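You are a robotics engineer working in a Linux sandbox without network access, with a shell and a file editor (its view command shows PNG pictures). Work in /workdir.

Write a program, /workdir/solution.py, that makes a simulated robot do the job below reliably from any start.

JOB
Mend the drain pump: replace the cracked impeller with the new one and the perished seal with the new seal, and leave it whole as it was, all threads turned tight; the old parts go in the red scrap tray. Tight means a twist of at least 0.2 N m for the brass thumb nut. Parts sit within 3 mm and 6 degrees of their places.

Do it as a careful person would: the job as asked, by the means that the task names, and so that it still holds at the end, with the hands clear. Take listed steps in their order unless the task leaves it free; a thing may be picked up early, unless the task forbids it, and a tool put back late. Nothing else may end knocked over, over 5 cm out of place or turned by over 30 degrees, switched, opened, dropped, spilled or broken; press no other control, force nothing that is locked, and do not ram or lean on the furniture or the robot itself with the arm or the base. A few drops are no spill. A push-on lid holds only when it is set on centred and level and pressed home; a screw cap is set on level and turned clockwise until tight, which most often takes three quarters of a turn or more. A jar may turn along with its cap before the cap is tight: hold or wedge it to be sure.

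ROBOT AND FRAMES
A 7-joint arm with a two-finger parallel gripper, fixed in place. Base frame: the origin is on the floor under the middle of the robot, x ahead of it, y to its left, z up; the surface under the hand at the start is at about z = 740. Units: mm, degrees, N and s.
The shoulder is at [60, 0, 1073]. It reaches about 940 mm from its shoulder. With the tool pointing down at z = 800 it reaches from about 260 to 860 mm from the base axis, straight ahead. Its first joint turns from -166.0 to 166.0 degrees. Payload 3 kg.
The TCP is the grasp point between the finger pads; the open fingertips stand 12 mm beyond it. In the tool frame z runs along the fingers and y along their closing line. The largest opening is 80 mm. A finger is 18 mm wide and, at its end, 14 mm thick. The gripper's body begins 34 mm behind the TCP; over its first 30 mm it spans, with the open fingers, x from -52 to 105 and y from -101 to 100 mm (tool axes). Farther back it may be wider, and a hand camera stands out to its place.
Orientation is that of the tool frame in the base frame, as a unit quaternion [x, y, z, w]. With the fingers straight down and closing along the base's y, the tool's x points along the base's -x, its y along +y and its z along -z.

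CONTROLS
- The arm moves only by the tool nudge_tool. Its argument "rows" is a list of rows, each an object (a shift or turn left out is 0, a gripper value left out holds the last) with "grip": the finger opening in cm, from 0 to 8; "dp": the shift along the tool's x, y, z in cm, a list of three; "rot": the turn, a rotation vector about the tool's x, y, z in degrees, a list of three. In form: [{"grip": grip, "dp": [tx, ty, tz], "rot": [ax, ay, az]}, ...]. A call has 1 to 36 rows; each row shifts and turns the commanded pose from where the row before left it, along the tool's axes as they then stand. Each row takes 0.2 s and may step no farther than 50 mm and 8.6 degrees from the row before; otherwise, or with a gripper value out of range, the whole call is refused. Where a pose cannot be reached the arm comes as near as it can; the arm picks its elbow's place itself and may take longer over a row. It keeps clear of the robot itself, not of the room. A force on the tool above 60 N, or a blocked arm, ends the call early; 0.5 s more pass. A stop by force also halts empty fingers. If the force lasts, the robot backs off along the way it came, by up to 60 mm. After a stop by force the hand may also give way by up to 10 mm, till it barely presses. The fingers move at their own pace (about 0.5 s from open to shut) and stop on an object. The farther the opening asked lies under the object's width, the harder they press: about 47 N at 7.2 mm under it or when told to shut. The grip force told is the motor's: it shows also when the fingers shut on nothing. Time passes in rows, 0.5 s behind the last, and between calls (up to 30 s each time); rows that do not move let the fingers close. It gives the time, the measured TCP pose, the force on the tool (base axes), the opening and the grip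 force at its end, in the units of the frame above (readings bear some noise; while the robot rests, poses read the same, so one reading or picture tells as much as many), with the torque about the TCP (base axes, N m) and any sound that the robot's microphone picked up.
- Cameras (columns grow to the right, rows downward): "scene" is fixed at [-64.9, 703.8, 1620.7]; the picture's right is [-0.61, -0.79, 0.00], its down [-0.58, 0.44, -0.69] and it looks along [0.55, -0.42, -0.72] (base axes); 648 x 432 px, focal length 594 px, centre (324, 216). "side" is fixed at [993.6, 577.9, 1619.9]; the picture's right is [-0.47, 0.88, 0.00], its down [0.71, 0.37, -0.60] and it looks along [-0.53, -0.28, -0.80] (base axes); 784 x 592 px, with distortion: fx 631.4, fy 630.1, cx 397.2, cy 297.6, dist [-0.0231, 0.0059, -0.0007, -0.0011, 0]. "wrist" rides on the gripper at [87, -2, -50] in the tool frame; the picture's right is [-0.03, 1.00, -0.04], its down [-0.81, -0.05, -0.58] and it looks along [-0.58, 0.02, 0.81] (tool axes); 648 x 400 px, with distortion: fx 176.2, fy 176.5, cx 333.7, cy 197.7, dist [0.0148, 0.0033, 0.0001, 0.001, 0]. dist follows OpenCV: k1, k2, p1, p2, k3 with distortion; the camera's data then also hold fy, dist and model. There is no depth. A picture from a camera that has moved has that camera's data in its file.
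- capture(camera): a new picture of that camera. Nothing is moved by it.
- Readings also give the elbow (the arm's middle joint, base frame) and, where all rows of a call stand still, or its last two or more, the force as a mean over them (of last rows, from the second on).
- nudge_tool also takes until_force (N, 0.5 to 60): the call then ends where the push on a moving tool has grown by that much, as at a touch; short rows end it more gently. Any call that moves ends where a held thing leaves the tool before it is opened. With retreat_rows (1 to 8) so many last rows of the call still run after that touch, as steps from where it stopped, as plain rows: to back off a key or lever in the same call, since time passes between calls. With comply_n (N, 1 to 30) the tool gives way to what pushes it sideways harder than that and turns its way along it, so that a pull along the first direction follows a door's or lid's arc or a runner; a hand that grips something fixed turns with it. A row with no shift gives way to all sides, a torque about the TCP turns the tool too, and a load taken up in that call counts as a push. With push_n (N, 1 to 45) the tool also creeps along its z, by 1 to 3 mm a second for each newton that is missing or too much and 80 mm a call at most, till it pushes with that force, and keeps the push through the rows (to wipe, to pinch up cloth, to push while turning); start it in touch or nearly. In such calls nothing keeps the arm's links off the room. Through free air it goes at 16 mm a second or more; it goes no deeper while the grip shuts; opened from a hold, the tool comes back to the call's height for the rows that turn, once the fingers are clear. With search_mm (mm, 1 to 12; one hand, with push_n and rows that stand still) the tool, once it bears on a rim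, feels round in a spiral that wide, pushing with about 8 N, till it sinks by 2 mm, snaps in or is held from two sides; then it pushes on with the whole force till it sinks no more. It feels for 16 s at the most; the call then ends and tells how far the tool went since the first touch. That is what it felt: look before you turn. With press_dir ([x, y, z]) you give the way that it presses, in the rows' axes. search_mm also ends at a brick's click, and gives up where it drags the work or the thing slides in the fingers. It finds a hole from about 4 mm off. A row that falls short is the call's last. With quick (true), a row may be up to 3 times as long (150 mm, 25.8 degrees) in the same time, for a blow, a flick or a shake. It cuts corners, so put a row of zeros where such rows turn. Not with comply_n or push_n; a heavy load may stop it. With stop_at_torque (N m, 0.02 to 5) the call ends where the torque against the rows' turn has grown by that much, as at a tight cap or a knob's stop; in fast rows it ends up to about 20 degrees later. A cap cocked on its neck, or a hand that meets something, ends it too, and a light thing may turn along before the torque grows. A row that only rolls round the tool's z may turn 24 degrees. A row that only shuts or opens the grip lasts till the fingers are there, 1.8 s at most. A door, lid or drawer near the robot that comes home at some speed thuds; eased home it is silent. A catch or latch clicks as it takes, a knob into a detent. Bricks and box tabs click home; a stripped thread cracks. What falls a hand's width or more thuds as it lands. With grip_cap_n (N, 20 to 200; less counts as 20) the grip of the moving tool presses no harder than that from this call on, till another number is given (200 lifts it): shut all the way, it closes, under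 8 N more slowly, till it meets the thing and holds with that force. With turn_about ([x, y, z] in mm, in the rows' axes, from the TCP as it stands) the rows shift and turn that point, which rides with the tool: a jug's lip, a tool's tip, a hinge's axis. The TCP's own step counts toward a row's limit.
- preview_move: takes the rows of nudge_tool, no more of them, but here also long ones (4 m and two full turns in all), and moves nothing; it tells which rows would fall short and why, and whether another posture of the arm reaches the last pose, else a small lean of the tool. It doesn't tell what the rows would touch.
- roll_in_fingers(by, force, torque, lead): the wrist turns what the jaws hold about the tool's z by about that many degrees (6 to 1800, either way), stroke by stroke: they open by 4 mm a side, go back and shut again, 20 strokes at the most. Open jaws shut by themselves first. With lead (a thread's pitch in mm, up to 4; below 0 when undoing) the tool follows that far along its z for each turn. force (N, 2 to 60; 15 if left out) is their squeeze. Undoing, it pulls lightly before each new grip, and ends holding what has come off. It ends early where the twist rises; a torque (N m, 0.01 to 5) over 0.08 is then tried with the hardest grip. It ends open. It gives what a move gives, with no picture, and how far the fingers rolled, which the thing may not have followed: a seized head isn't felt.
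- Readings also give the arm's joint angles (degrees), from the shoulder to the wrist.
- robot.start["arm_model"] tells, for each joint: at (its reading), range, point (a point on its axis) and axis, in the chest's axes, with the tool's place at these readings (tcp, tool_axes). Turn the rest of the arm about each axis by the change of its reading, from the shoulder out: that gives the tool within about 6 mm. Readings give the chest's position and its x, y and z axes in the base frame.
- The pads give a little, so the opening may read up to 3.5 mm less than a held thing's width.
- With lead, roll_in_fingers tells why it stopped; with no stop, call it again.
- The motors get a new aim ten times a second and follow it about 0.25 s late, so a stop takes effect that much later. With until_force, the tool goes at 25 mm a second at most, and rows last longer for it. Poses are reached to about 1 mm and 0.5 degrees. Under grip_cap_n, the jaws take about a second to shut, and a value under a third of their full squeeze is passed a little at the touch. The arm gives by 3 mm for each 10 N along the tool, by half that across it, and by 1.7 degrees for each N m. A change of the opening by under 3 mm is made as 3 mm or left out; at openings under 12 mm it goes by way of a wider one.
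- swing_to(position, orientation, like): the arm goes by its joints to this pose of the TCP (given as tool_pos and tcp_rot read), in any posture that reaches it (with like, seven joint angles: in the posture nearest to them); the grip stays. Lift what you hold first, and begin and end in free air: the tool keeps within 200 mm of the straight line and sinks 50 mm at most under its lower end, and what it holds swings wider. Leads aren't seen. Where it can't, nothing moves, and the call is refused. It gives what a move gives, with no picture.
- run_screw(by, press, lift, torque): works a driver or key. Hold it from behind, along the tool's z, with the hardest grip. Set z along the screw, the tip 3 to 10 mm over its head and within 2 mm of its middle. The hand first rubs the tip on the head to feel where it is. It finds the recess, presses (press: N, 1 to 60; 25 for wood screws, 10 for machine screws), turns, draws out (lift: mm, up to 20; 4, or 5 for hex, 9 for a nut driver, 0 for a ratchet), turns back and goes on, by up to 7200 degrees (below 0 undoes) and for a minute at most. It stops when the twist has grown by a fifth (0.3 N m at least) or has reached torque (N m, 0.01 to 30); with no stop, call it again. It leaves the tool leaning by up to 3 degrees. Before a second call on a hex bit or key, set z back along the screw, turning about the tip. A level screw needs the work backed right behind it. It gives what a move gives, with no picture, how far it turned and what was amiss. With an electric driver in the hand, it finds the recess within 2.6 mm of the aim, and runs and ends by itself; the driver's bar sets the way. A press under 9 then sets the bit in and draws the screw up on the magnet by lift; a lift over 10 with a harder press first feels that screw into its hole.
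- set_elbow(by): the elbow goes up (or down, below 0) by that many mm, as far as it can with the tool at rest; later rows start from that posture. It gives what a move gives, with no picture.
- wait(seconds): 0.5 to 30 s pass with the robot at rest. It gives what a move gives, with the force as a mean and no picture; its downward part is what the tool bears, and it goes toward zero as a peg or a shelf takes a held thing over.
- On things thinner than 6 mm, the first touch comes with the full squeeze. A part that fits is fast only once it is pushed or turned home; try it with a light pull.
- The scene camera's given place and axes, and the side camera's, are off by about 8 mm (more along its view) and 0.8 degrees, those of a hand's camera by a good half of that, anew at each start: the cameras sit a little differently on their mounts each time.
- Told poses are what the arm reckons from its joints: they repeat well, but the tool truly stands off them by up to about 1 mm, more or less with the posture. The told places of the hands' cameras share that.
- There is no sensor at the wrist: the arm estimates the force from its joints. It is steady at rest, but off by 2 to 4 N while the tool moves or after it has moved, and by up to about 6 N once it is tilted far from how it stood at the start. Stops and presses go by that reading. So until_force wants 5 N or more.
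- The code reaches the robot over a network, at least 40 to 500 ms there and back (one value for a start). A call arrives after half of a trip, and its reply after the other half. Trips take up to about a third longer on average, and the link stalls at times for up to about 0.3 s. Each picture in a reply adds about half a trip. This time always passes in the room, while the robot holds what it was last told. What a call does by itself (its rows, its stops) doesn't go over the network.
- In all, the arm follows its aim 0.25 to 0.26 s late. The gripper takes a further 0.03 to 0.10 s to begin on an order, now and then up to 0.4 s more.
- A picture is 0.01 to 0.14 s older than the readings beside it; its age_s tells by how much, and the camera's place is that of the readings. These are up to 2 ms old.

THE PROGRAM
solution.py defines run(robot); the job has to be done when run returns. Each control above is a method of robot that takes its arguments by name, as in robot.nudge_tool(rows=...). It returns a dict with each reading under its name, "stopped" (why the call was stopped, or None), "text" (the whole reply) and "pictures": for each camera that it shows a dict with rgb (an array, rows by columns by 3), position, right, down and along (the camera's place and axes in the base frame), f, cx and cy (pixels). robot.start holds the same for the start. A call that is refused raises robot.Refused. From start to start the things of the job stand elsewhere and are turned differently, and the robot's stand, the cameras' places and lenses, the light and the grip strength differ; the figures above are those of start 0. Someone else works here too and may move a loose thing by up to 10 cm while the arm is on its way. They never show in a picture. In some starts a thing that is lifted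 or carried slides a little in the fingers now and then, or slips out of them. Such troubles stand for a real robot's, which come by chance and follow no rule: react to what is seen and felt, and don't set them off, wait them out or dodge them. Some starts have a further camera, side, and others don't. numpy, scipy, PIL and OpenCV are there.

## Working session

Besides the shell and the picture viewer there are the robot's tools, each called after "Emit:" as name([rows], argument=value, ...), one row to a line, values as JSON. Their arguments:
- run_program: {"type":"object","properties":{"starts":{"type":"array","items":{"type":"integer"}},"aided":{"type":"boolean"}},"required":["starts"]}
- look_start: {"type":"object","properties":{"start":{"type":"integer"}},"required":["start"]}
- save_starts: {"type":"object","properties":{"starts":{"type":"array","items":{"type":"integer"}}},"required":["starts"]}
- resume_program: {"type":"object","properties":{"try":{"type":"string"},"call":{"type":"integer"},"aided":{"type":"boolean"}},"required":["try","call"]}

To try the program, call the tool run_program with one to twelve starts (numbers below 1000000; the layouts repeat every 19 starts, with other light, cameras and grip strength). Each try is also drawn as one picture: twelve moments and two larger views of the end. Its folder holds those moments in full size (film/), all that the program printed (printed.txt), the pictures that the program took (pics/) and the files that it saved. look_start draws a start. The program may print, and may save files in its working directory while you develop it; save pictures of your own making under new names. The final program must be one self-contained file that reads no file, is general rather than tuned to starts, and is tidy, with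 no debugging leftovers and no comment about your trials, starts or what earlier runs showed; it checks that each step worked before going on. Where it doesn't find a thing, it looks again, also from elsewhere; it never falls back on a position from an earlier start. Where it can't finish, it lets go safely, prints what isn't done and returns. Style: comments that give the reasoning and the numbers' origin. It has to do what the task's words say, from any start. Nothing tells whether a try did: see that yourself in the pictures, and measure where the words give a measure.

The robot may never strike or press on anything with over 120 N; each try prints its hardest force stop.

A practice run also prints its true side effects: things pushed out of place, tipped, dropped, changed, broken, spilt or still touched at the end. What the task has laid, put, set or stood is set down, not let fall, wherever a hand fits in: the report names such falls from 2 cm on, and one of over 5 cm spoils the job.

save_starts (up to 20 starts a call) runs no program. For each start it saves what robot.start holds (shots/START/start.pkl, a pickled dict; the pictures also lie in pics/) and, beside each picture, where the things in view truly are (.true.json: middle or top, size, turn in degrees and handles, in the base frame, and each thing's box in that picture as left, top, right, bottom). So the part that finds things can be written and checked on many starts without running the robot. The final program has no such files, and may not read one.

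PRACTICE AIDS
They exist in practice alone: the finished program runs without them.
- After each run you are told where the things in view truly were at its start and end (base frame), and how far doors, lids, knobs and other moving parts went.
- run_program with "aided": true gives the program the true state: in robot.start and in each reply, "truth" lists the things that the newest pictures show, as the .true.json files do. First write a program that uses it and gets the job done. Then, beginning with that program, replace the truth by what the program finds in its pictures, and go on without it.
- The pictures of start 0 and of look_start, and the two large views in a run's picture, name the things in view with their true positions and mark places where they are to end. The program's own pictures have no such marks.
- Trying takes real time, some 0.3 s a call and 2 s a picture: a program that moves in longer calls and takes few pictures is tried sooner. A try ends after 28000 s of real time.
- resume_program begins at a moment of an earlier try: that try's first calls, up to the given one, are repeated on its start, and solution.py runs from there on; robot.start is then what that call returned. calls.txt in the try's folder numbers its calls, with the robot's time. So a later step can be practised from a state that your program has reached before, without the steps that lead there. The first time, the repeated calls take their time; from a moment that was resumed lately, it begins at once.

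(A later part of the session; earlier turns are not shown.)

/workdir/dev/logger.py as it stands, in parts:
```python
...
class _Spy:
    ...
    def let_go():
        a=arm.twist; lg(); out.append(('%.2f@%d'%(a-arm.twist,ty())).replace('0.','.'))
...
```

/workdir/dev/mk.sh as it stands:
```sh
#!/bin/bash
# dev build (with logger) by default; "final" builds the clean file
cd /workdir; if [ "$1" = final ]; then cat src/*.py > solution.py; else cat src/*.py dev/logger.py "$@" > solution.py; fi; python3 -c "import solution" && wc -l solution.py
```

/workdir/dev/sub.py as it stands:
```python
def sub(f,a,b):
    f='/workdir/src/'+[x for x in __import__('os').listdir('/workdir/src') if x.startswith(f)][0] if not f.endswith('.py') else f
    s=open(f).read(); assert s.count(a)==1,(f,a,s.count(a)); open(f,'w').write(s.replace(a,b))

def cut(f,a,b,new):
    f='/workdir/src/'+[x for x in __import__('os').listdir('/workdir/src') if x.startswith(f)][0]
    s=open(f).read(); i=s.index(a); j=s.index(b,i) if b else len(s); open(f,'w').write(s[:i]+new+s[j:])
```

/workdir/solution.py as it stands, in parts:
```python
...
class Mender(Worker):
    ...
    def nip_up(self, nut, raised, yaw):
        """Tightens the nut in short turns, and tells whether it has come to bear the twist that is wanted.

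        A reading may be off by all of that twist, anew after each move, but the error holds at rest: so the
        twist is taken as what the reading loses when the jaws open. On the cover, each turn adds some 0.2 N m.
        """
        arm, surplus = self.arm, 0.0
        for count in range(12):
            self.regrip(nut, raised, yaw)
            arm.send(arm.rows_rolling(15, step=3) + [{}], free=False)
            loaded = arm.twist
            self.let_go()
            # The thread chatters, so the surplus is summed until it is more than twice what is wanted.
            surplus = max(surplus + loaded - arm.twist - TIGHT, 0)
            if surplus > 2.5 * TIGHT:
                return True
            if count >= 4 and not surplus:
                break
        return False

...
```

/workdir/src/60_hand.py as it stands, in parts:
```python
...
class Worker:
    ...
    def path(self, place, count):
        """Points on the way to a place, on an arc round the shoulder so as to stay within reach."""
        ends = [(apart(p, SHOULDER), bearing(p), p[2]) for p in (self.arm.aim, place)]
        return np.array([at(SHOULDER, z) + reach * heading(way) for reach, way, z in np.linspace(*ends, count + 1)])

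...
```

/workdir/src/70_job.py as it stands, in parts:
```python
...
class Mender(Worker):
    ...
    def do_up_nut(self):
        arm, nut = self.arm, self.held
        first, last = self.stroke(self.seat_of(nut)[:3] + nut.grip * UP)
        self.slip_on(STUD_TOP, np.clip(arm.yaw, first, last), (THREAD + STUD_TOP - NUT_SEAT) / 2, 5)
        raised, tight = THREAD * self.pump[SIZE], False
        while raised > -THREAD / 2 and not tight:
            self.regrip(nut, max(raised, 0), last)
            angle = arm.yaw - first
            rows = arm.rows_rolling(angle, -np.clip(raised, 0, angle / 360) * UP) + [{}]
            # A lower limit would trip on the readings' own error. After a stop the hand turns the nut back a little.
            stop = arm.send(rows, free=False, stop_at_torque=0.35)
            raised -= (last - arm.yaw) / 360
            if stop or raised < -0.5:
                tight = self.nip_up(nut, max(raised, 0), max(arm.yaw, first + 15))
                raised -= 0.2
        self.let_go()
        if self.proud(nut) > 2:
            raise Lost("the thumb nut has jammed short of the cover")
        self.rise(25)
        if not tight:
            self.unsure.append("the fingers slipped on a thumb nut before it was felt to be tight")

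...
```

```bash
cd /workdir && python3 - <<'E'
import sys; sys.path.insert(0,'dev')
from sub import *
sub('70','''                raised -= 0.2
        self.let_go()
''','''                raised -= 0.2
''')
E
cat src/20_view.py; sed -n 30,54p src/35_parts.py; cat src/50_map.py
```

```text
# ---------------------------------------------------------------------------------------------
# Pictures
# ---------------------------------------------------------------------------------------------

def sample(image, pixels):
    """An image's values at an (n, m, 2) array of pixels; zero outside it."""
    pixels = np.asarray(pixels, np.float32)
    return cv2.remap(image, pixels[..., 0], pixels[..., 1], cv2.INTER_LINEAR)


def blur(image, sigma):
    return cv2.GaussianBlur(np.asarray(image, np.float32), (0, 0), sigma)


def disc(radius):
    return cv2.getStructuringElement(cv2.MORPH_ELLIPSE, (2 * radius + 1,) * 2)


class View:
    """A picture of the hand camera, with the tool's pose and opening at that time.

    `mount` is the shift and turn (tool axes) by which the camera truly sits off its told place.
    All views share that array, so a better estimate of it also mends the earlier views.
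    """

    def __init__(self, picture, tcp, axes, opening, mount):
        self.tcp, self.axes, self.opening, self.mount = tcp, axes, opening, mount
        self.place = np.array(picture["position"], float)
        self.frame = np.array([picture[key] for key in ("right", "down", "along")], float)
        self.focal = np.array([picture["f"], picture.get("fy", picture["f"])], float)
        self.centre = np.array([picture["cx"], picture["cy"]], float) - 0.5     # pixels' middles
        self.lens = np.array(picture.get("dist", np.zeros(5)), float)
        # Logarithms make an edge count alike in light and shade; the offset tames grain in the dark.
        red, green, blue = np.log(blur(picture["rgb"], 0.8) + 14.0).transpose(2, 0, 1)
        self.tones = np.dstack([(red + green + blue) / 3, blur(red - green, 0.7),
                                blur(blue - (red + green) / 2, 0.7)])           # light, redness, blueness
        self.slope_x = cv2.Scharr(self.tones, -1, 1, 0) / 32
        self.slope_y = cv2.Scharr(self.tones, -1, 0, 1) / 32
        self.slope = np.sqrt((self.slope_x ** 2 + self.slope_y ** 2).sum(2))
        self.grain = float(np.median(self.slope))
        self.clear = self.clear_of_hand()

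    def pose(self, mount=None):
        mount = self.mount if mount is None else mount
        return self.place + self.axes @ mount[:3], self.frame @ turn(self.axes @ mount[3:]).T

    def project(self, points, mount=None):
        """The pixels of points; those far outside the field of view land off the picture."""
        eye, frame = self.pose(mount)
        local = (points - eye) @ frame.T
        depth = np.maximum(local[..., 2], 1e-3)
        x, y = local[..., 0] / depth, local[..., 1] / depth
        r2 = np.minimum(x * x + y * y, 6.0)
        k1, k2, p1, p2, k3 = self.lens
        radial = 1 + r2 * (k1 + r2 * (k2 + r2 * k3))
        pixels = np.stack([x * radial + 2 * p1 * x * y + p2 * (r2 + 2 * x * x),
                           y * radial + 2 * p2 * x * y + p1 * (r2 + 2 * y * y)], -1) * self.focal + self.centre
        folded = 1 + r2 * (3 * k1 + r2 * (5 * k2 + r2 * 7 * k3)) < 0.2         # the lens formula turns back
        pixels[(r2 >= 6.0) | folded] = -1e3
        return pixels

    def clear_of_hand(self):
        """1 where the picture shows the room, 0 on the fingers, the gripper's body and the border."""
        clear = np.zeros(self.slope.shape, np.float32)
        clear[3:-3, 3:-3] = 1
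        half = self.opening / 2
        solids = [[(x, y, -32) for x in (-45, -20, 10) for y in np.linspace(-100, 100, 21)]]
        for side in (-1, 1):
            pad = [(10, -1, 13), (10, 15, 13), (10, -1, -9), (10, 20, -9)]
            link = [(10, 6, -5), (10, 20, -5), (14, 12, -36), (14, 58, -36)]
            solids += [[(s * x, side * (half + y), z) for x, y, z in part for s in (-1, 1)] for part in (pad, link)]
        for solid in solids:
            pixels = self.project(self.tcp + np.array(solid, float) @ self.axes.T)
            pixels = pixels[pixels[:, 0] > -1e3].astype(np.int32)
            if len(pixels) > 2:
                cv2.fillConvexPoly(clear, cv2.convexHull(pixels), 0)
        # Until the mount is known the fingers may show 8 mm off, at 100 mm from the camera.
        margin = int(self.focal[0] * (0.01 if self.mount.any() else 0.08))
        return cv2.erode(clear, disc(margin), borderType=cv2.BORDER_REPLICATE)

    def edge_strength(self, pixels, normals):
        """From 0 to 1: how clearly an edge runs through each pixel (n, m, 2) square to its normal (n, 2)."""
        sx, sy = sample(self.slope_x, pixels), sample(self.slope_y, pixels)
        nx, ny = normals[:, 0, None, None], normals[:, 1, None, None]
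        across = np.linalg.norm(sx * nx + sy * ny, axis=-1)
        along = np.linalg.norm(sy * nx - sx * ny, axis=-1)
        step = np.maximum(across - 0.7 * along, 0)
        return step / (step + 0.02 + 2 * self.grain)


class Plan:
    """A level grid of square cells round some places."""

    def __init__(self, places, margin, step):
        places = np.array([place[:2] for place in places])
        self.corner, self.step = places.min(0) - margin, step
        x, y = (np.arange(low, high, step) for low, high in zip(self.corner, places.max(0) + margin + step))
        self.x, self.y = np.meshgrid(x, y)
        self.shape = self.x.shape

    def points(self, z):
        return np.dstack([self.x, self.y, np.full(self.shape, z)])

    def read(self, layer, places):
        """A layer's values in the cells nearest to the places."""
        cells = np.round((np.asarray(places)[..., :2] - self.corner) / self.step).astype(int)
        return layer[np.clip(cells[..., 1], 0, self.shape[0] - 1), np.clip(cells[..., 0], 0, self.shape[1] - 1)]

    def distance(self, place):
        return np.hypot(self.x - place[0], self.y - place[1])
IMPELLER_SEAT = 70.3
SHAFT_TOP = 88.0
SEAL_HEIGHT = 7.0
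MOTOR = (104.0, 68.0)   # its length, with the coils, and its width
THREAD = 7.0            # a nut rises by this much, 1 mm a turn, before it is free
TIGHT = 0.2             # N m, the task's figure

NUT = Brass(drums=[(0, 0, 13.6, 5, 16.8), (0, 0, 7.9, 0.2, 5)], rims=[(0, 0, 3.1, 16.8), (0, 0, 3.1, 0.2)], period=0)
COVER = Shape(drums=[(0, 0, 33, 0.6, 5.8), (0, 0, 15.8, 5.8, 40), (0, 0, 16.3, 34.6, 37.8)],
              blocks=[(0, 0, 68, 12, 0.6, 5.8)],
              rims=[(0, 0, 11.5, 40), (-STUD, 0, 3.6, 5.8), (STUD, 0, 3.6, 5.8)])
POST = Shape(drums=[(0, 0, 6.7, SHOULDER_TOP, COVER_SEAT), (0, 0, 2.9, COVER_SEAT, 109.2)])
BODY = Shape(drums=[(0, 0, 32, 69.5, SHOULDER_TOP)], screens=[(0, 0, 35, 30, BASE, 48)],
             blocks=[(0, 0, 90, 65, 2, BASE), (0, 0, 65, 10.1, 70.3, SHOULDER_TOP)])
BODY = BODY + POST.shifted(-STUD, 0) + POST.shifted(STUD, 0)
PUMP = BODY + COVER.shifted(0, COVER_SEAT) + NUT.shifted(-STUD, NUT_SEAT) + NUT.shifted(STUD, NUT_SEAT)
IMPELLER = Shape(drums=[(0, 0, 7.05, 1.5, 32.5)], rims=[(0, 0, 21, 0.6), (0, 0, 3.1, 0.5)],
                 screens=[(0, 0, 20.5, 0.5, 1.0)], period=60,
                 ribs=[(at(8 * heading(vane), z), at(21 * heading(vane), z))
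                       for vane in range(0, 360, 60) for z in (1.4, 9.2)])
SEAL = Ring(rims=[(0, 0, radius, z) for radius in (24.6, 28.9) for z in (1.6, 7.0)], period=0)
BLUE_SEAL = BlueRing(rims=[(0, 0, 26.7, 4.3)], period=0)

# For parts that may tumble when they fall: where on their axis they are then held,
# and for each way that they come to rest, their tilt and how high that point then lies.


# ---------------------------------------------------------------------------------------------
# The table: where it is bare, and how tall the things on it are
# ---------------------------------------------------------------------------------------------

TALL = 300.0            # a big bottle
TRAY_RIM, TRAY_FLOOR, BOARD_TOP, RAIL_TOP = 26.0, 4.0, 6.0, 12.0

Patch = namedtuple("Patch", "middle length width yaw filled")


def plan_tones(views, plan, z):
    """The tones of a level plane, as the median of the views that show each cell; zero where none does."""
    layers = []
    for view in views:
        pixels = view.project(plan.points(z))
        layers.append(np.ma.masked_array(sample(view.tones, pixels),
                                         np.dstack([sample(view.clear, pixels) < 0.99] * 3)))
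    return np.ma.median(np.ma.stack(layers), 0).filled(0).astype(np.float32)


def table_pixels(view, seeds):
    """1 where the view shows bare table: smooth, of the table's hue, and joined to the seed points."""
    pixels = view.project(seeds)[:, None]
    pixels = pixels[sample(view.clear, pixels)[:, 0] > 0.99]
    bare = np.zeros(view.clear.shape, np.uint8)
    if len(pixels) < 10:
        return bare
    hue = blur(view.tones, 1.5)[..., 1:]
    # Shadows have soft borders and things have sharp ones, so only the slope's fine part counts.
    sharp = np.sqrt(sum(((blur(slope, 1.0) - blur(slope, 4.0)) ** 2).sum(2) for slope in (view.slope_x, view.slope_y)))
    smooth = (sharp < 0.005 + 2.4 * np.median(sample(sharp, pixels))) & (view.clear > 0)
    usual = np.median(sample(hue, pixels)[:, 0], 0)
    for _ in range(3):                  # the hue drifts with the light: follow it outwards
        like = smooth & (np.linalg.norm(hue - usual, axis=2) < 0.055)
        like = cv2.morphologyEx(cv2.medianBlur(like.astype(np.uint8), 3), cv2.MORPH_OPEN, disc(3))
        count, labels = cv2.connectedComponents(like)
        hits = np.bincount(labels[tuple(np.round(pixels[:, 0, ::-1]).astype(int).T)], minlength=count)
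        bare = like * (hits[labels] >= 4).astype(np.uint8)
        weight = cv2.blur(bare.astype(np.float32), (201, 201))[..., None]
        usual = (cv2.blur(hue * bare[..., None], (201, 201)) + 1e-3 * usual) / (weight + 1e-3)
    return cv2.dilate(bare, disc(2))    # give back what the edges' width took


def patches(plan, mask):
    """Each patch of a mask as the rectangle round it: (middle, length, width, yaw of its length, share filled)."""
    found = []
    for contour in cv2.findContours(mask.astype(np.uint8), cv2.RETR_EXTERNAL, cv2.CHAIN_APPROX_SIMPLE)[0]:
        middle, (a, b), angle = cv2.minAreaRect(contour)
        found.append(Patch(plan.corner + plan.step * np.array(middle), plan.step * max(a, b), plan.step * min(a, b),
                           angle + (90 if a < b else 0), cv2.contourArea(contour) / max(a * b, 1)))
    return found


def inside(patch, x, y, margin):
    cos, sin, _ = heading(patch.yaw)
    x, y = x - patch.middle[0], y - patch.middle[1]
    return (abs(x * cos + y * sin) < patch.length / 2 + margin) & (abs(y * cos - x * sin) < patch.width / 2 + margin)


def find_tray(views, plan, table, share=0.8):
    """The red rectangle of about 170 x 120 mm, or None. That share of its length, width and area must show."""
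    tones = plan_tones(views, plan, table + TRAY_RIM - 6)
    # The tray's redness is about 0.75, or 0.55 under a sheen; tables and wood have 0.33 at most, orange has less blue.
    for limit in (0.58, 0.45):
        red = (tones[..., 1] > limit) & (tones[..., 2] > -0.45 - 0.8 * tones[..., 1])
        red = ndimage.binary_opening(ndimage.binary_fill_holes(ndimage.binary_closing(red)), disc(3))
        trays = [p for p in patches(plan, red)
                 if 170 * share < p.length < 215 and 120 * share < p.width < 160 and p.filled > share]
        if trays:
            return max(trays, key=lambda p: p.filled * p.length * p.width)
    return None


def find_board(views, seal, table):
    """The wooden board of about 200 x 130 mm under the new seal, or None."""
    plan = Plan([seal], 220, 3)
    hue = blur(plan_tones(views, plan, table + BOARD_TOP), 1.0)[..., 1:]
    wood = np.linalg.norm(hue - np.median(plan.read(hue, circle_round(seal, (38, 44))), 0), axis=2) < 0.085
    wood = cv2.morphologyEx((wood | (plan.distance(seal) < 38)).astype(np.uint8), cv2.MORPH_OPEN, disc(2))
    return next((p for p in patches(plan, wood)
                 if 160 < p.length < 240 and 100 < p.width < 165 and inside(p, *seal[:2], 0)), None)


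class Bench:
    """A plan of the table. Pictures from above tell heights poorly, so whatever isn't known counts as tall."""

    # The hand in tool axes: the underside of the fingers' carriage and of the camera, and the back up to the wrist.
    HAND = np.array([(x, y, -34) for x in np.linspace(-52, 112, 13) for y in np.linspace(-101, 101, 17)
                     if abs(y) < 52 or -40 < x < 35] + [(-52, y, -z) for y in (-50, 0, 50) for z in range(70, 260, 30)])

    def __init__(self, views, places, table, pump_shape, pump):
        self.plan, self.table = Plan(places, 340, 5), table
        seeds = np.vstack([circle_round(at(place, table), (140, 200)) for place in places])
        points = self.plan.points(table)
        bare, seen = 0, 0
        for view in views:
            pixels = view.project(points)
            hidden = pump_shape.hides(local(points.reshape(-1, 3), pump), local(view.pose()[0], pump))
            hidden = ndimage.binary_dilation(hidden.reshape(self.plan.shape), iterations=2)
            shown = (sample(view.clear, pixels) > 0.99) & ~hidden
            bare, seen = bare + shown * (sample(table_pixels(view, seeds), pixels) > 0), seen + shown
        # A thing hides its foot from all views and the table behind it from some, and may fool one by its colour.
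        self.bare = (bare > 0) & (bare > 0.3 * seen)
        wide = cv2.morphologyEx(self.bare.astype(np.uint8), cv2.MORPH_OPEN, disc(5))
        top = np.zeros(self.plan.shape, np.uint8)
        if wide.any():
            cv2.fillConvexPoly(top, cv2.convexHull(np.argwhere(wide)[:, ::-1]), 1)
        self.top = cv2.erode(top, disc(2)) > 0
        self.heights = np.where(self.top & ~self.bare, TALL, 0.0)

    def name(self, cells, rim, height):
        """Gives a known thing's cells their height; `rim` are the cells that it may have hidden too."""
        self.heights[rim & (self.heights == TALL)] = 0
        self.heights[cells] = np.maximum(self.heights[cells], height)

    def drop_specks(self):
        """Slivers under 15 mm wide are shadows and seams, not things."""
        tall = self.heights == TALL
        self.heights[tall & ~ndimage.binary_opening(tall, np.ones((3, 3)))] = 0

    def room(self, height, parts=()):
        """For each cell, the distance to the nearest thing that stands higher than that over the table."""
        taken = self.heights > height
        for part in parts:
            if part.pose[2] + part.height - self.table > height:
                taken = taken | (self.plan.distance(part.pose) < part.radius)
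        if not taken.any():
            return np.full(self.plan.shape, 1e3)
        return self.plan.step * (ndimage.distance_transform_edt(~taken) - ndimage.distance_transform_edt(taken))

    def clearances(self, place, yaws, nod=0.0):
        """The gap beside the hand at each of these yaws, with its fingers leaning ahead by `nod`."""
        points = np.array([place + self.HAND @ tool_axes(place, yaw, nod * heading(yaw)).T for yaw in yaws])
        heights = np.unique(self.heights)
        passed = heights[np.clip(np.searchsorted(heights, points[..., 2] - self.table - 2) - 1, 0, None)]
        gaps = np.zeros(passed.shape)
        for height in np.unique(passed):
            gaps[passed == height] = self.plan.read(self.room(height), points[passed == height])
        return gaps.min(1)
```

```bash
cd /workdir && cat src/30_fit.py; python3 -m pyflakes --version 2>&1 | head -1
```

```text
# ---------------------------------------------------------------------------------------------
# Shapes, and fitting them to the edges in pictures
# ---------------------------------------------------------------------------------------------
# A pose is (x, y, z, yaw, tilt about x, tilt about y, size) of a shape's foot.

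YAW, TILT, SIZE = 3, slice(4, 6), 6


def pose_of(place, yaw=0.0, size=1.0):
    return np.array([*place, yaw, 0.0, 0.0, size], float)


def axes_of(pose):
    return turn([*pose[TILT], 0]) @ turn(pose[YAW] * UP)


def is_tumbled(pose):
    return np.linalg.norm(pose[TILT]) > 70


def is_on_head(pose):
    return np.linalg.norm(pose[TILT]) > 155


def placed(points, pose):
    return pose[:3] + pose[SIZE] * np.asarray(points, float) @ axes_of(pose).T


def local(points, pose):
    return (points - pose[:3]) @ axes_of(pose) / pose[SIZE]


class Shape:
    """A thing made of upright drums (x, y, radius, foot, top) and blocks (x, y, half x, half y, foot, top).

    Rims (x, y, radius, z) are further circles on it, such as bores, and ribs (from, to) further
    straight edges. Screens are drums or blocks that hide what is behind them but give no edges.
    The shape looks the same after a turn by `period`; 0 stands for a round one.
    """

    def __init__(self, drums=(), blocks=(), rims=(), screens=(), ribs=(), period=180):
        self.drums, self.blocks, self.rims, self.screens = list(drums), list(blocks), list(rims), list(screens)
        self.ribs, self.period = list(ribs), period

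    def __add__(self, other):
        return Shape(self.drums + other.drums, self.blocks + other.blocks, self.rims + other.rims,
                     self.screens + other.screens)

    def shifted(self, x, z):
        return Shape([np.add(drum, (x, 0, 0, z, z)) for drum in self.drums],
                     [np.add(block, (x, 0, 0, 0, z, z)) for block in self.blocks],
                     [np.add(rim, (x, 0, 0, z)) for rim in self.rims])

    def edges(self, eye):
        """Points on all edges and on the drums' outlines from that eye, and the edges' directions."""
        points, ways, inward = [], [], []

        def circle(x, y, radius, z, into=0):
            angles = np.linspace(0, 2 * np.pi, 12 + int(1.5 * radius), endpoint=False)
            spokes = np.stack([np.cos(angles), np.sin(angles), 0 * angles], 1)
            points.append((x, y, z) + radius * spokes)
            ways.append(np.cross(UP, spokes))
            inward.extend([into] * len(angles))

        def line(a, b, into=0):
            length = np.linalg.norm(b - a)
            count = int(min(length / 2.5, 48))
            points.append(a + (b - a) * ((np.arange(count) + 0.5) / max(count, 1))[:, None])
            ways.append(np.tile((b - a) / length, (count, 1)))
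            inward.extend([into] * count)

        for rim in self.rims:
            circle(*rim)
        for rib in self.ribs:
            line(*rib)
        for x, y, radius, foot, top in self.drums:
            circle(x, y, radius, foot, 1)
            circle(x, y, radius, top, -1)
            spread = np.degrees(np.arccos(min(1.0, radius / max(apart(eye, (x, y)), 1e-6))))
            for side in (-1, 1):
                flank = at((x, y), 0) + radius * heading(angle_of(eye[:2] - (x, y)) + side * spread)
                line(flank + foot * UP, flank + top * UP)
        for x, y, hx, hy, foot, top in self.blocks:
            corners = [(x - hx, y - hy), (x + hx, y - hy), (x + hx, y + hy), (x - hx, y + hy)]
            for i in range(4):
                line(at(corners[i - 1], foot), at(corners[i], foot), 1)
                line(at(corners[i - 1], top), at(corners[i], top), -1)
        points, ways = np.vstack(points), np.vstack(ways)
        # Where two solids run into each other flush, there is no edge.
        probes = points + 0.3 * np.outer(inward, UP)
        real = ~Shape.hides(self, probes, probes + 0.01)
        return points[real], ways[real]

    def hides(self, points, eye):
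        """Whether the way from each point to the eye leads through the shape."""
        way = eye - points + 1e-9
        skin = 0.15                     # so that an edge isn't hidden by its own solid

        def slab(axis, low, high):
            ends = (np.array([[low + skin], [high - skin]]) - points[:, axis]) / way[:, axis]
            return ends.min(0), ends.max(0)

        def crossed(*spans):
            enter, leave = np.max([s[0] for s in spans], 0), np.min([s[1] for s in spans], 0)
            return (enter < leave) & (leave > 0) & (enter < 1)

        def through_drum(x, y, radius, foot, top):
            off = points[:, :2] - (x, y)
            a, b = (way[:, :2] ** 2).sum(1), (off * way[:, :2]).sum(1)
            root = np.sqrt(np.maximum(b * b - a * ((off ** 2).sum(1) - (radius - skin) ** 2), 0))
            return crossed(((-b - root) / a, (-b + root) / a), slab(2, foot, top))

        def through_block(x, y, hx, hy, foot, top):
            return crossed(slab(0, x - hx, x + hx), slab(1, y - hy, y + hy), slab(2, foot, top))

        hidden = np.zeros(len(points), bool)
        for solid in self.drums + self.blocks + self.screens:
            hidden |= through_drum(*solid) if len(solid) == 5 else through_block(*solid)
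        return hidden

    def outline(self, view, pose):
        """The edge points that the view shows (shape's frame), their pixels and their normals there."""
        eye = local(view.pose()[0], pose)
        points, ways = self.edges(eye)
        pixels = view.project(placed(points, pose))
        run = view.project(placed(points + 0.1 * ways, pose)) - pixels
        normals = run[:, ::-1] * (1, -1) / (np.linalg.norm(run, axis=1, keepdims=True) + 1e-12)
        seen = ~self.hides(points, eye) & (sample(view.clear, pixels[:, None])[:, 0] > 0.99)
        return points[seen], pixels[seen], normals[seen]

    def strength(self, view, pixels, normals):
        return view.edge_strength(pixels, normals)

    def line_width(self, pixels):
        """How many pixels wide the lines of this outline show."""
        return 2.0

    def likeness(self, views, pose):
        """From 0 to about 0.7: how much better the outline lies on edges than it would a little aside."""
        gains = []
        for view in views:
            _, pixels, normals = self.outline(view, pose)
            if len(pixels):
                steps = self.line_width(pixels) * np.array([-0.35, 0, 0.35, -3.5, -2.5, -1.5, 1.5, 2.5, 3.5])
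                strength = self.strength(view, pixels[:, None] + steps[:, None] * normals[:, None], normals)
                gains += list(strength[:, :3].max(1) - strength[:, 3:].mean(1))
        return float(np.sum(gains) / max(len(gains), 30))

    def slide(self, view, pixels, normals, reach):
        """The shift of the whole outline, up to `reach` pixels, that lays it best on edges."""
        steps = np.arange(-reach, reach + 0.1, 1.0 if reach < 13 else 1.5)
        shifts = np.stack(np.meshgrid(steps, steps), -1).reshape(-1, 2)
        few = slice(None, None, 1 + len(pixels) // 250)
        return shifts[self.strength(view, pixels[few, None] + shifts, normals[few]).mean(0).argmax()]

    def match(self, view, pose, reach, slide):
        """For each outline point, the clearest near edge along its normal: (points, pixels, normals, weights)."""
        points, pixels, normals = self.outline(view, pose)
        if len(points) < 12:
            return None
        if slide:
            pixels = pixels + self.slide(view, pixels, normals, slide)
        steps = np.arange(-1.5 * reach - 1, 1.5 * reach + 1.1, 0.25)
        strength = self.strength(view, pixels[:, None] + steps[:, None] * normals[:, None], normals)
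        strength = ndimage.gaussian_filter1d(strength, 2.0, axis=1, mode="nearest")
        peaks = np.zeros_like(strength)
        middle = strength[:, 1:-1]
        peaks[:, 1:-1] = middle * ((middle >= strength[:, :-2]) & (middle > strength[:, 2:]))
        best = (peaks * np.exp(-0.5 * (steps / reach) ** 2)).argmax(1)
        return points, pixels + steps[best, None] * normals, normals, peaks[np.arange(len(best)), best]

    def fit(self, views, pose, doubt, slide=0, calibrate=False):
        """The pose that lays the shape on the views' edges.

        `doubt` tells how far each number of the given pose may be off (0: it is known).
        With `calibrate` the camera's mount is fitted along with it.
        """
        mount = views[0].mount
        # The task's figures for a hand camera: a good half of 8 mm and 0.8 degrees.
        doubt = np.r_[doubt, np.array([4.0] * 3 + [0.45] * 3) * calibrate]
        prior, state, free = np.r_[pose, np.zeros(6)], np.r_[pose, mount], np.flatnonzero(doubt)
        for round_, reach in enumerate((3, 3, 3, 2, 2, 1.5, 1, 1)):
            matches = [(view, self.match(view, state[:7], reach, slide if round_ < 2 else 0)) for view in views]
            matches = [(view, *match) for view, match in matches if match]
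            if not matches:
                break

            def misfit(s):
                return np.concatenate([((view.project(placed(points, s[:7]), s[7:]) - pixels) * normals).sum(1)
                                       for view, points, pixels, normals, _ in matches])

            clarity = np.concatenate([match[4] for match in matches])
            for step in range(3):
                error = misfit(state)
                slopes = np.stack([(misfit(state + 1e-3 * doubt * (np.arange(13) == i)) - error) / 1e-3
                                   for i in free], 1)
                spread = 0.4 * reach + (slide if round_ < 2 and step == 0 else 0)
                weights = clarity ** 2 / (1 + (error / spread) ** 2) * (np.abs(slopes).max(1) < 1e4)
                normal = slopes.T @ (slopes * weights[:, None]) + np.eye(len(free))
                pull = slopes.T @ (weights * error) + (state - prior)[free] / doubt[free]
                state[free] -= np.linalg.solve(normal, pull) * doubt[free]
            mount[:] = state[7:]
        return state[:7]

    def evidence(self, view, pixels):
        """The edges in a plan of pixels as complex numbers: their clarity, at twice their normal's angle."""
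        (du_y, dv_y), (du_x, dv_x) = (np.moveaxis(g, -1, 0)[..., None] for g in np.gradient(pixels, axis=(0, 1)))
        sx, sy = sample(view.slope_x, pixels), sample(view.slope_y, pixels)
        normals = sx * du_x + sy * dv_x + 1j * (sx * du_y + sy * dv_y)
        slope = sample(view.slope, pixels)
        clarity = slope ** 2 / (slope ** 2 + (0.015 + 2 * view.grain) ** 2)
        return clarity * (normals ** 2).sum(2) / ((np.abs(normals) ** 2).sum(2) + 1e-12)

    def expected(self, ways):
        """What `evidence` gives on clear edges that run these ways."""
        return -(ways[:, 0] + 1j * ways[:, 1]) ** 2

    def search(self, views, plan, z, size, count):
        """The likeliest poses of the shape, standing upright at that height anywhere on the plan.

        Each level of its upper edges is compared with the views as redrawn from above at that
        level's height, where only what truly lies at that height agrees between them.
        """
        eye = np.array([1.0, 1.0, 1e4])
        points, ways = self.edges(eye)
        feet = [drum[3] for drum in self.drums] + [block[4] for block in self.blocks]
        tops = [drum[4] for drum in self.drums] + [block[5] for block in self.blocks]
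        upper = (ways[:, 2] == 0) & ~self.hides(points, eye) & ~np.isin(points[:, 2], np.setdiff1d(feet, tops))
        points, ways = points[upper], ways[upper]
        levels = np.round(points[:, 2] / 5)
        fields = {}
        for level in np.unique(levels):
            total, seen = 0, 0
            for view in views:
                pixels = view.project(plan.points(z + size * points[levels == level, 2].mean())).astype(np.float32)
                clear = sample(view.clear, pixels)
                total, seen = total + clear * self.evidence(view, pixels), seen + clear
            field = total / (seen + 0.5)
            fields[level] = np.pad(blur(field.real, 0.8) + 1j * blur(field.imag, 0.8), int(130 / plan.step))
        (rows, columns), pad = plan.shape, int(130 / plan.step)
        yaw_step = np.degrees(1.5 * plan.step / np.hypot(points[:, 0], points[:, 1]).mean())
        best, best_yaw = np.full(plan.shape, -np.inf), np.zeros(plan.shape)
        for yaw in np.arange(0, self.period or 1, yaw_step):
            cells = pad + np.round(placed(points, pose_of((0, 0, 0), yaw, size)) / plan.step).astype(int)
            score = np.zeros(plan.shape, np.float32)
            wanted = self.expected(ways @ turn(yaw * UP).T).conj().astype(np.complex64)
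            for (x, y, _), level, weight in zip(cells, levels, wanted):
                score += (fields[level][y:y + rows, x:x + columns] * weight).real
            best_yaw[score > best] = yaw
            best = np.maximum(best, score)
        peaks = np.argwhere((best == ndimage.maximum_filter(best, int(24 / plan.step))) & (best > 0))
        peaks = sorted(map(tuple, peaks), key=lambda cell: -best[cell])[:count]
        return [pose_of(plan.points(z)[cell], best_yaw[cell], size) for cell in peaks]


class Ring(Shape):
    """A ring of square section, told by its four rims. Only its outlines count."""

    def hides(self, points, eye):
        rims = np.array(self.rims)
        outer = np.hypot(points[:, 0], points[:, 1]) > rims[:, 2].mean()
        upper = points[:, 2] > rims[:, 3].mean()
        near = (points[:, :2] * (eye - points)[:, :2]).sum(1) > 0
        return (outer == upper) == near


class BlueRing(Shape):
    """A blue ring, told by its middle line: from afar its edges run into each other."""

    def ridge(self, view, width):
        """From 0 to 1: how much bluer each pixel is than what lies beside a band of that width."""
        cold = view.tones[..., 2] - view.tones[..., 1]
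        # Levelling both the blue and the rest keeps shading and backgrounds from pulling the ridge aside.
        bluest = ndimage.maximum_filter(blur(cold, 1.0), 5 + 4 * int(width))
        blue = np.clip((cold - bluest + 0.45) / 0.3, 0, 1) * np.clip((bluest + 0.35) / 0.3, 0, 1)
        return np.maximum(blur(blue, 0.5 * width) - 0.7 * blur(blue, 1.5 * width + 1), 0)

    def line_width(self, pixels):
        return max(0.09 * np.ptp(pixels, axis=0).max(), 2.0)    # the wall is 9 % of the diameter

    def strength(self, view, pixels, normals):
        return sample(self.ridge(view, self.line_width(pixels[:, pixels.shape[1] // 2])), pixels)

    def evidence(self, view, pixels):
        cold = sample(view.tones[..., 2] - view.tones[..., 1], pixels)
        return np.minimum(cv2.morphologyEx(cold, cv2.MORPH_TOPHAT, disc(4)), 0.6) + 0j      # narrow blue bands

    def expected(self, ways):
        return np.ones(len(ways), complex)
python3.13: No module named pyflakes
```

```bash
cd /workdir && python3 - <<'E'
import sys; sys.path.insert(0,'dev')
from sub import *
sub('70','''            # The thread chatters, so the surplus is summed until it is more than twice what is wanted.
''','''            # One such measure scatters, so what they show beyond the wanted twist is summed until it leaves no doubt.
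''')
sub('70','''            if count >= 4 and not surplus:
''','''            if count >= 4 and not surplus:      # still running free
''')
sub('70','''                raised -= 0.2
''','''                raised -= 5 * 15 / 360
''')
E
awk 'length>120' src/*.py; dev/mk.sh final; cp solution.py bak/final_067.py; rm -rf bak/src_067; cp -r src bak/src_067; sed -n '/def nip_up/,/# --- the steps/p' solution.py
```

```text
1866 solution.py
    def nip_up(self, nut, raised, yaw):
        """Tightens the nut in short turns, and tells whether it has come to bear the twist that is wanted.

        A reading may be off by all of that twist, anew after each move, but the error holds at rest: so the
        twist is taken as what the reading loses when the jaws open. On the cover, each turn adds some 0.2 N m.
        """
        arm, surplus = self.arm, 0.0
        for count in range(12):
            self.regrip(nut, raised, yaw)
            arm.send(arm.rows_rolling(15, step=3) + [{}], free=False)
            loaded = arm.twist
            self.let_go()
            # One such measure scatters, so what they show beyond the wanted twist is summed until it leaves no doubt.
            surplus = max(surplus + loaded - arm.twist - TIGHT, 0)
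            if surplus > 2.5 * TIGHT:
                return True
            if count >= 4 and not surplus:      # still running free
                break
        return False

    def do_up_nut(self):
        arm, nut = self.arm, self.held
        first, last = self.stroke(self.seat_of(nut)[:3] + nut.grip * UP)
        self.slip_on(STUD_TOP, np.clip(arm.yaw, first, last), (THREAD + STUD_TOP - NUT_SEAT) / 2, 5)
        raised, tight = THREAD * self.pump[SIZE], False
        while raised > -THREAD / 2 and not tight:
            self.regrip(nut, max(raised, 0), last)
            angle = arm.yaw - first
            rows = arm.rows_rolling(angle, -np.clip(raised, 0, angle / 360) * UP) + [{}]
            # A lower limit would trip on the readings' own error. After a stop the hand turns the nut back a little.
            stop = arm.send(rows, free=False, stop_at_torque=0.35)
            raised -= (last - arm.yaw) / 360
            if stop or raised < -0.5:
                tight = self.nip_up(nut, max(raised, 0), max(arm.yaw, first + 15))
                raised -= 5 * 15 / 360
        if self.proud(nut) > 2:
            raise Lost("the thumb nut has jammed short of the cover")
        self.rise(25)
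        if not tight:
            self.unsure.append("the fingers slipped on a thumb nut before it was felt to be tight")

    # --- the steps
```

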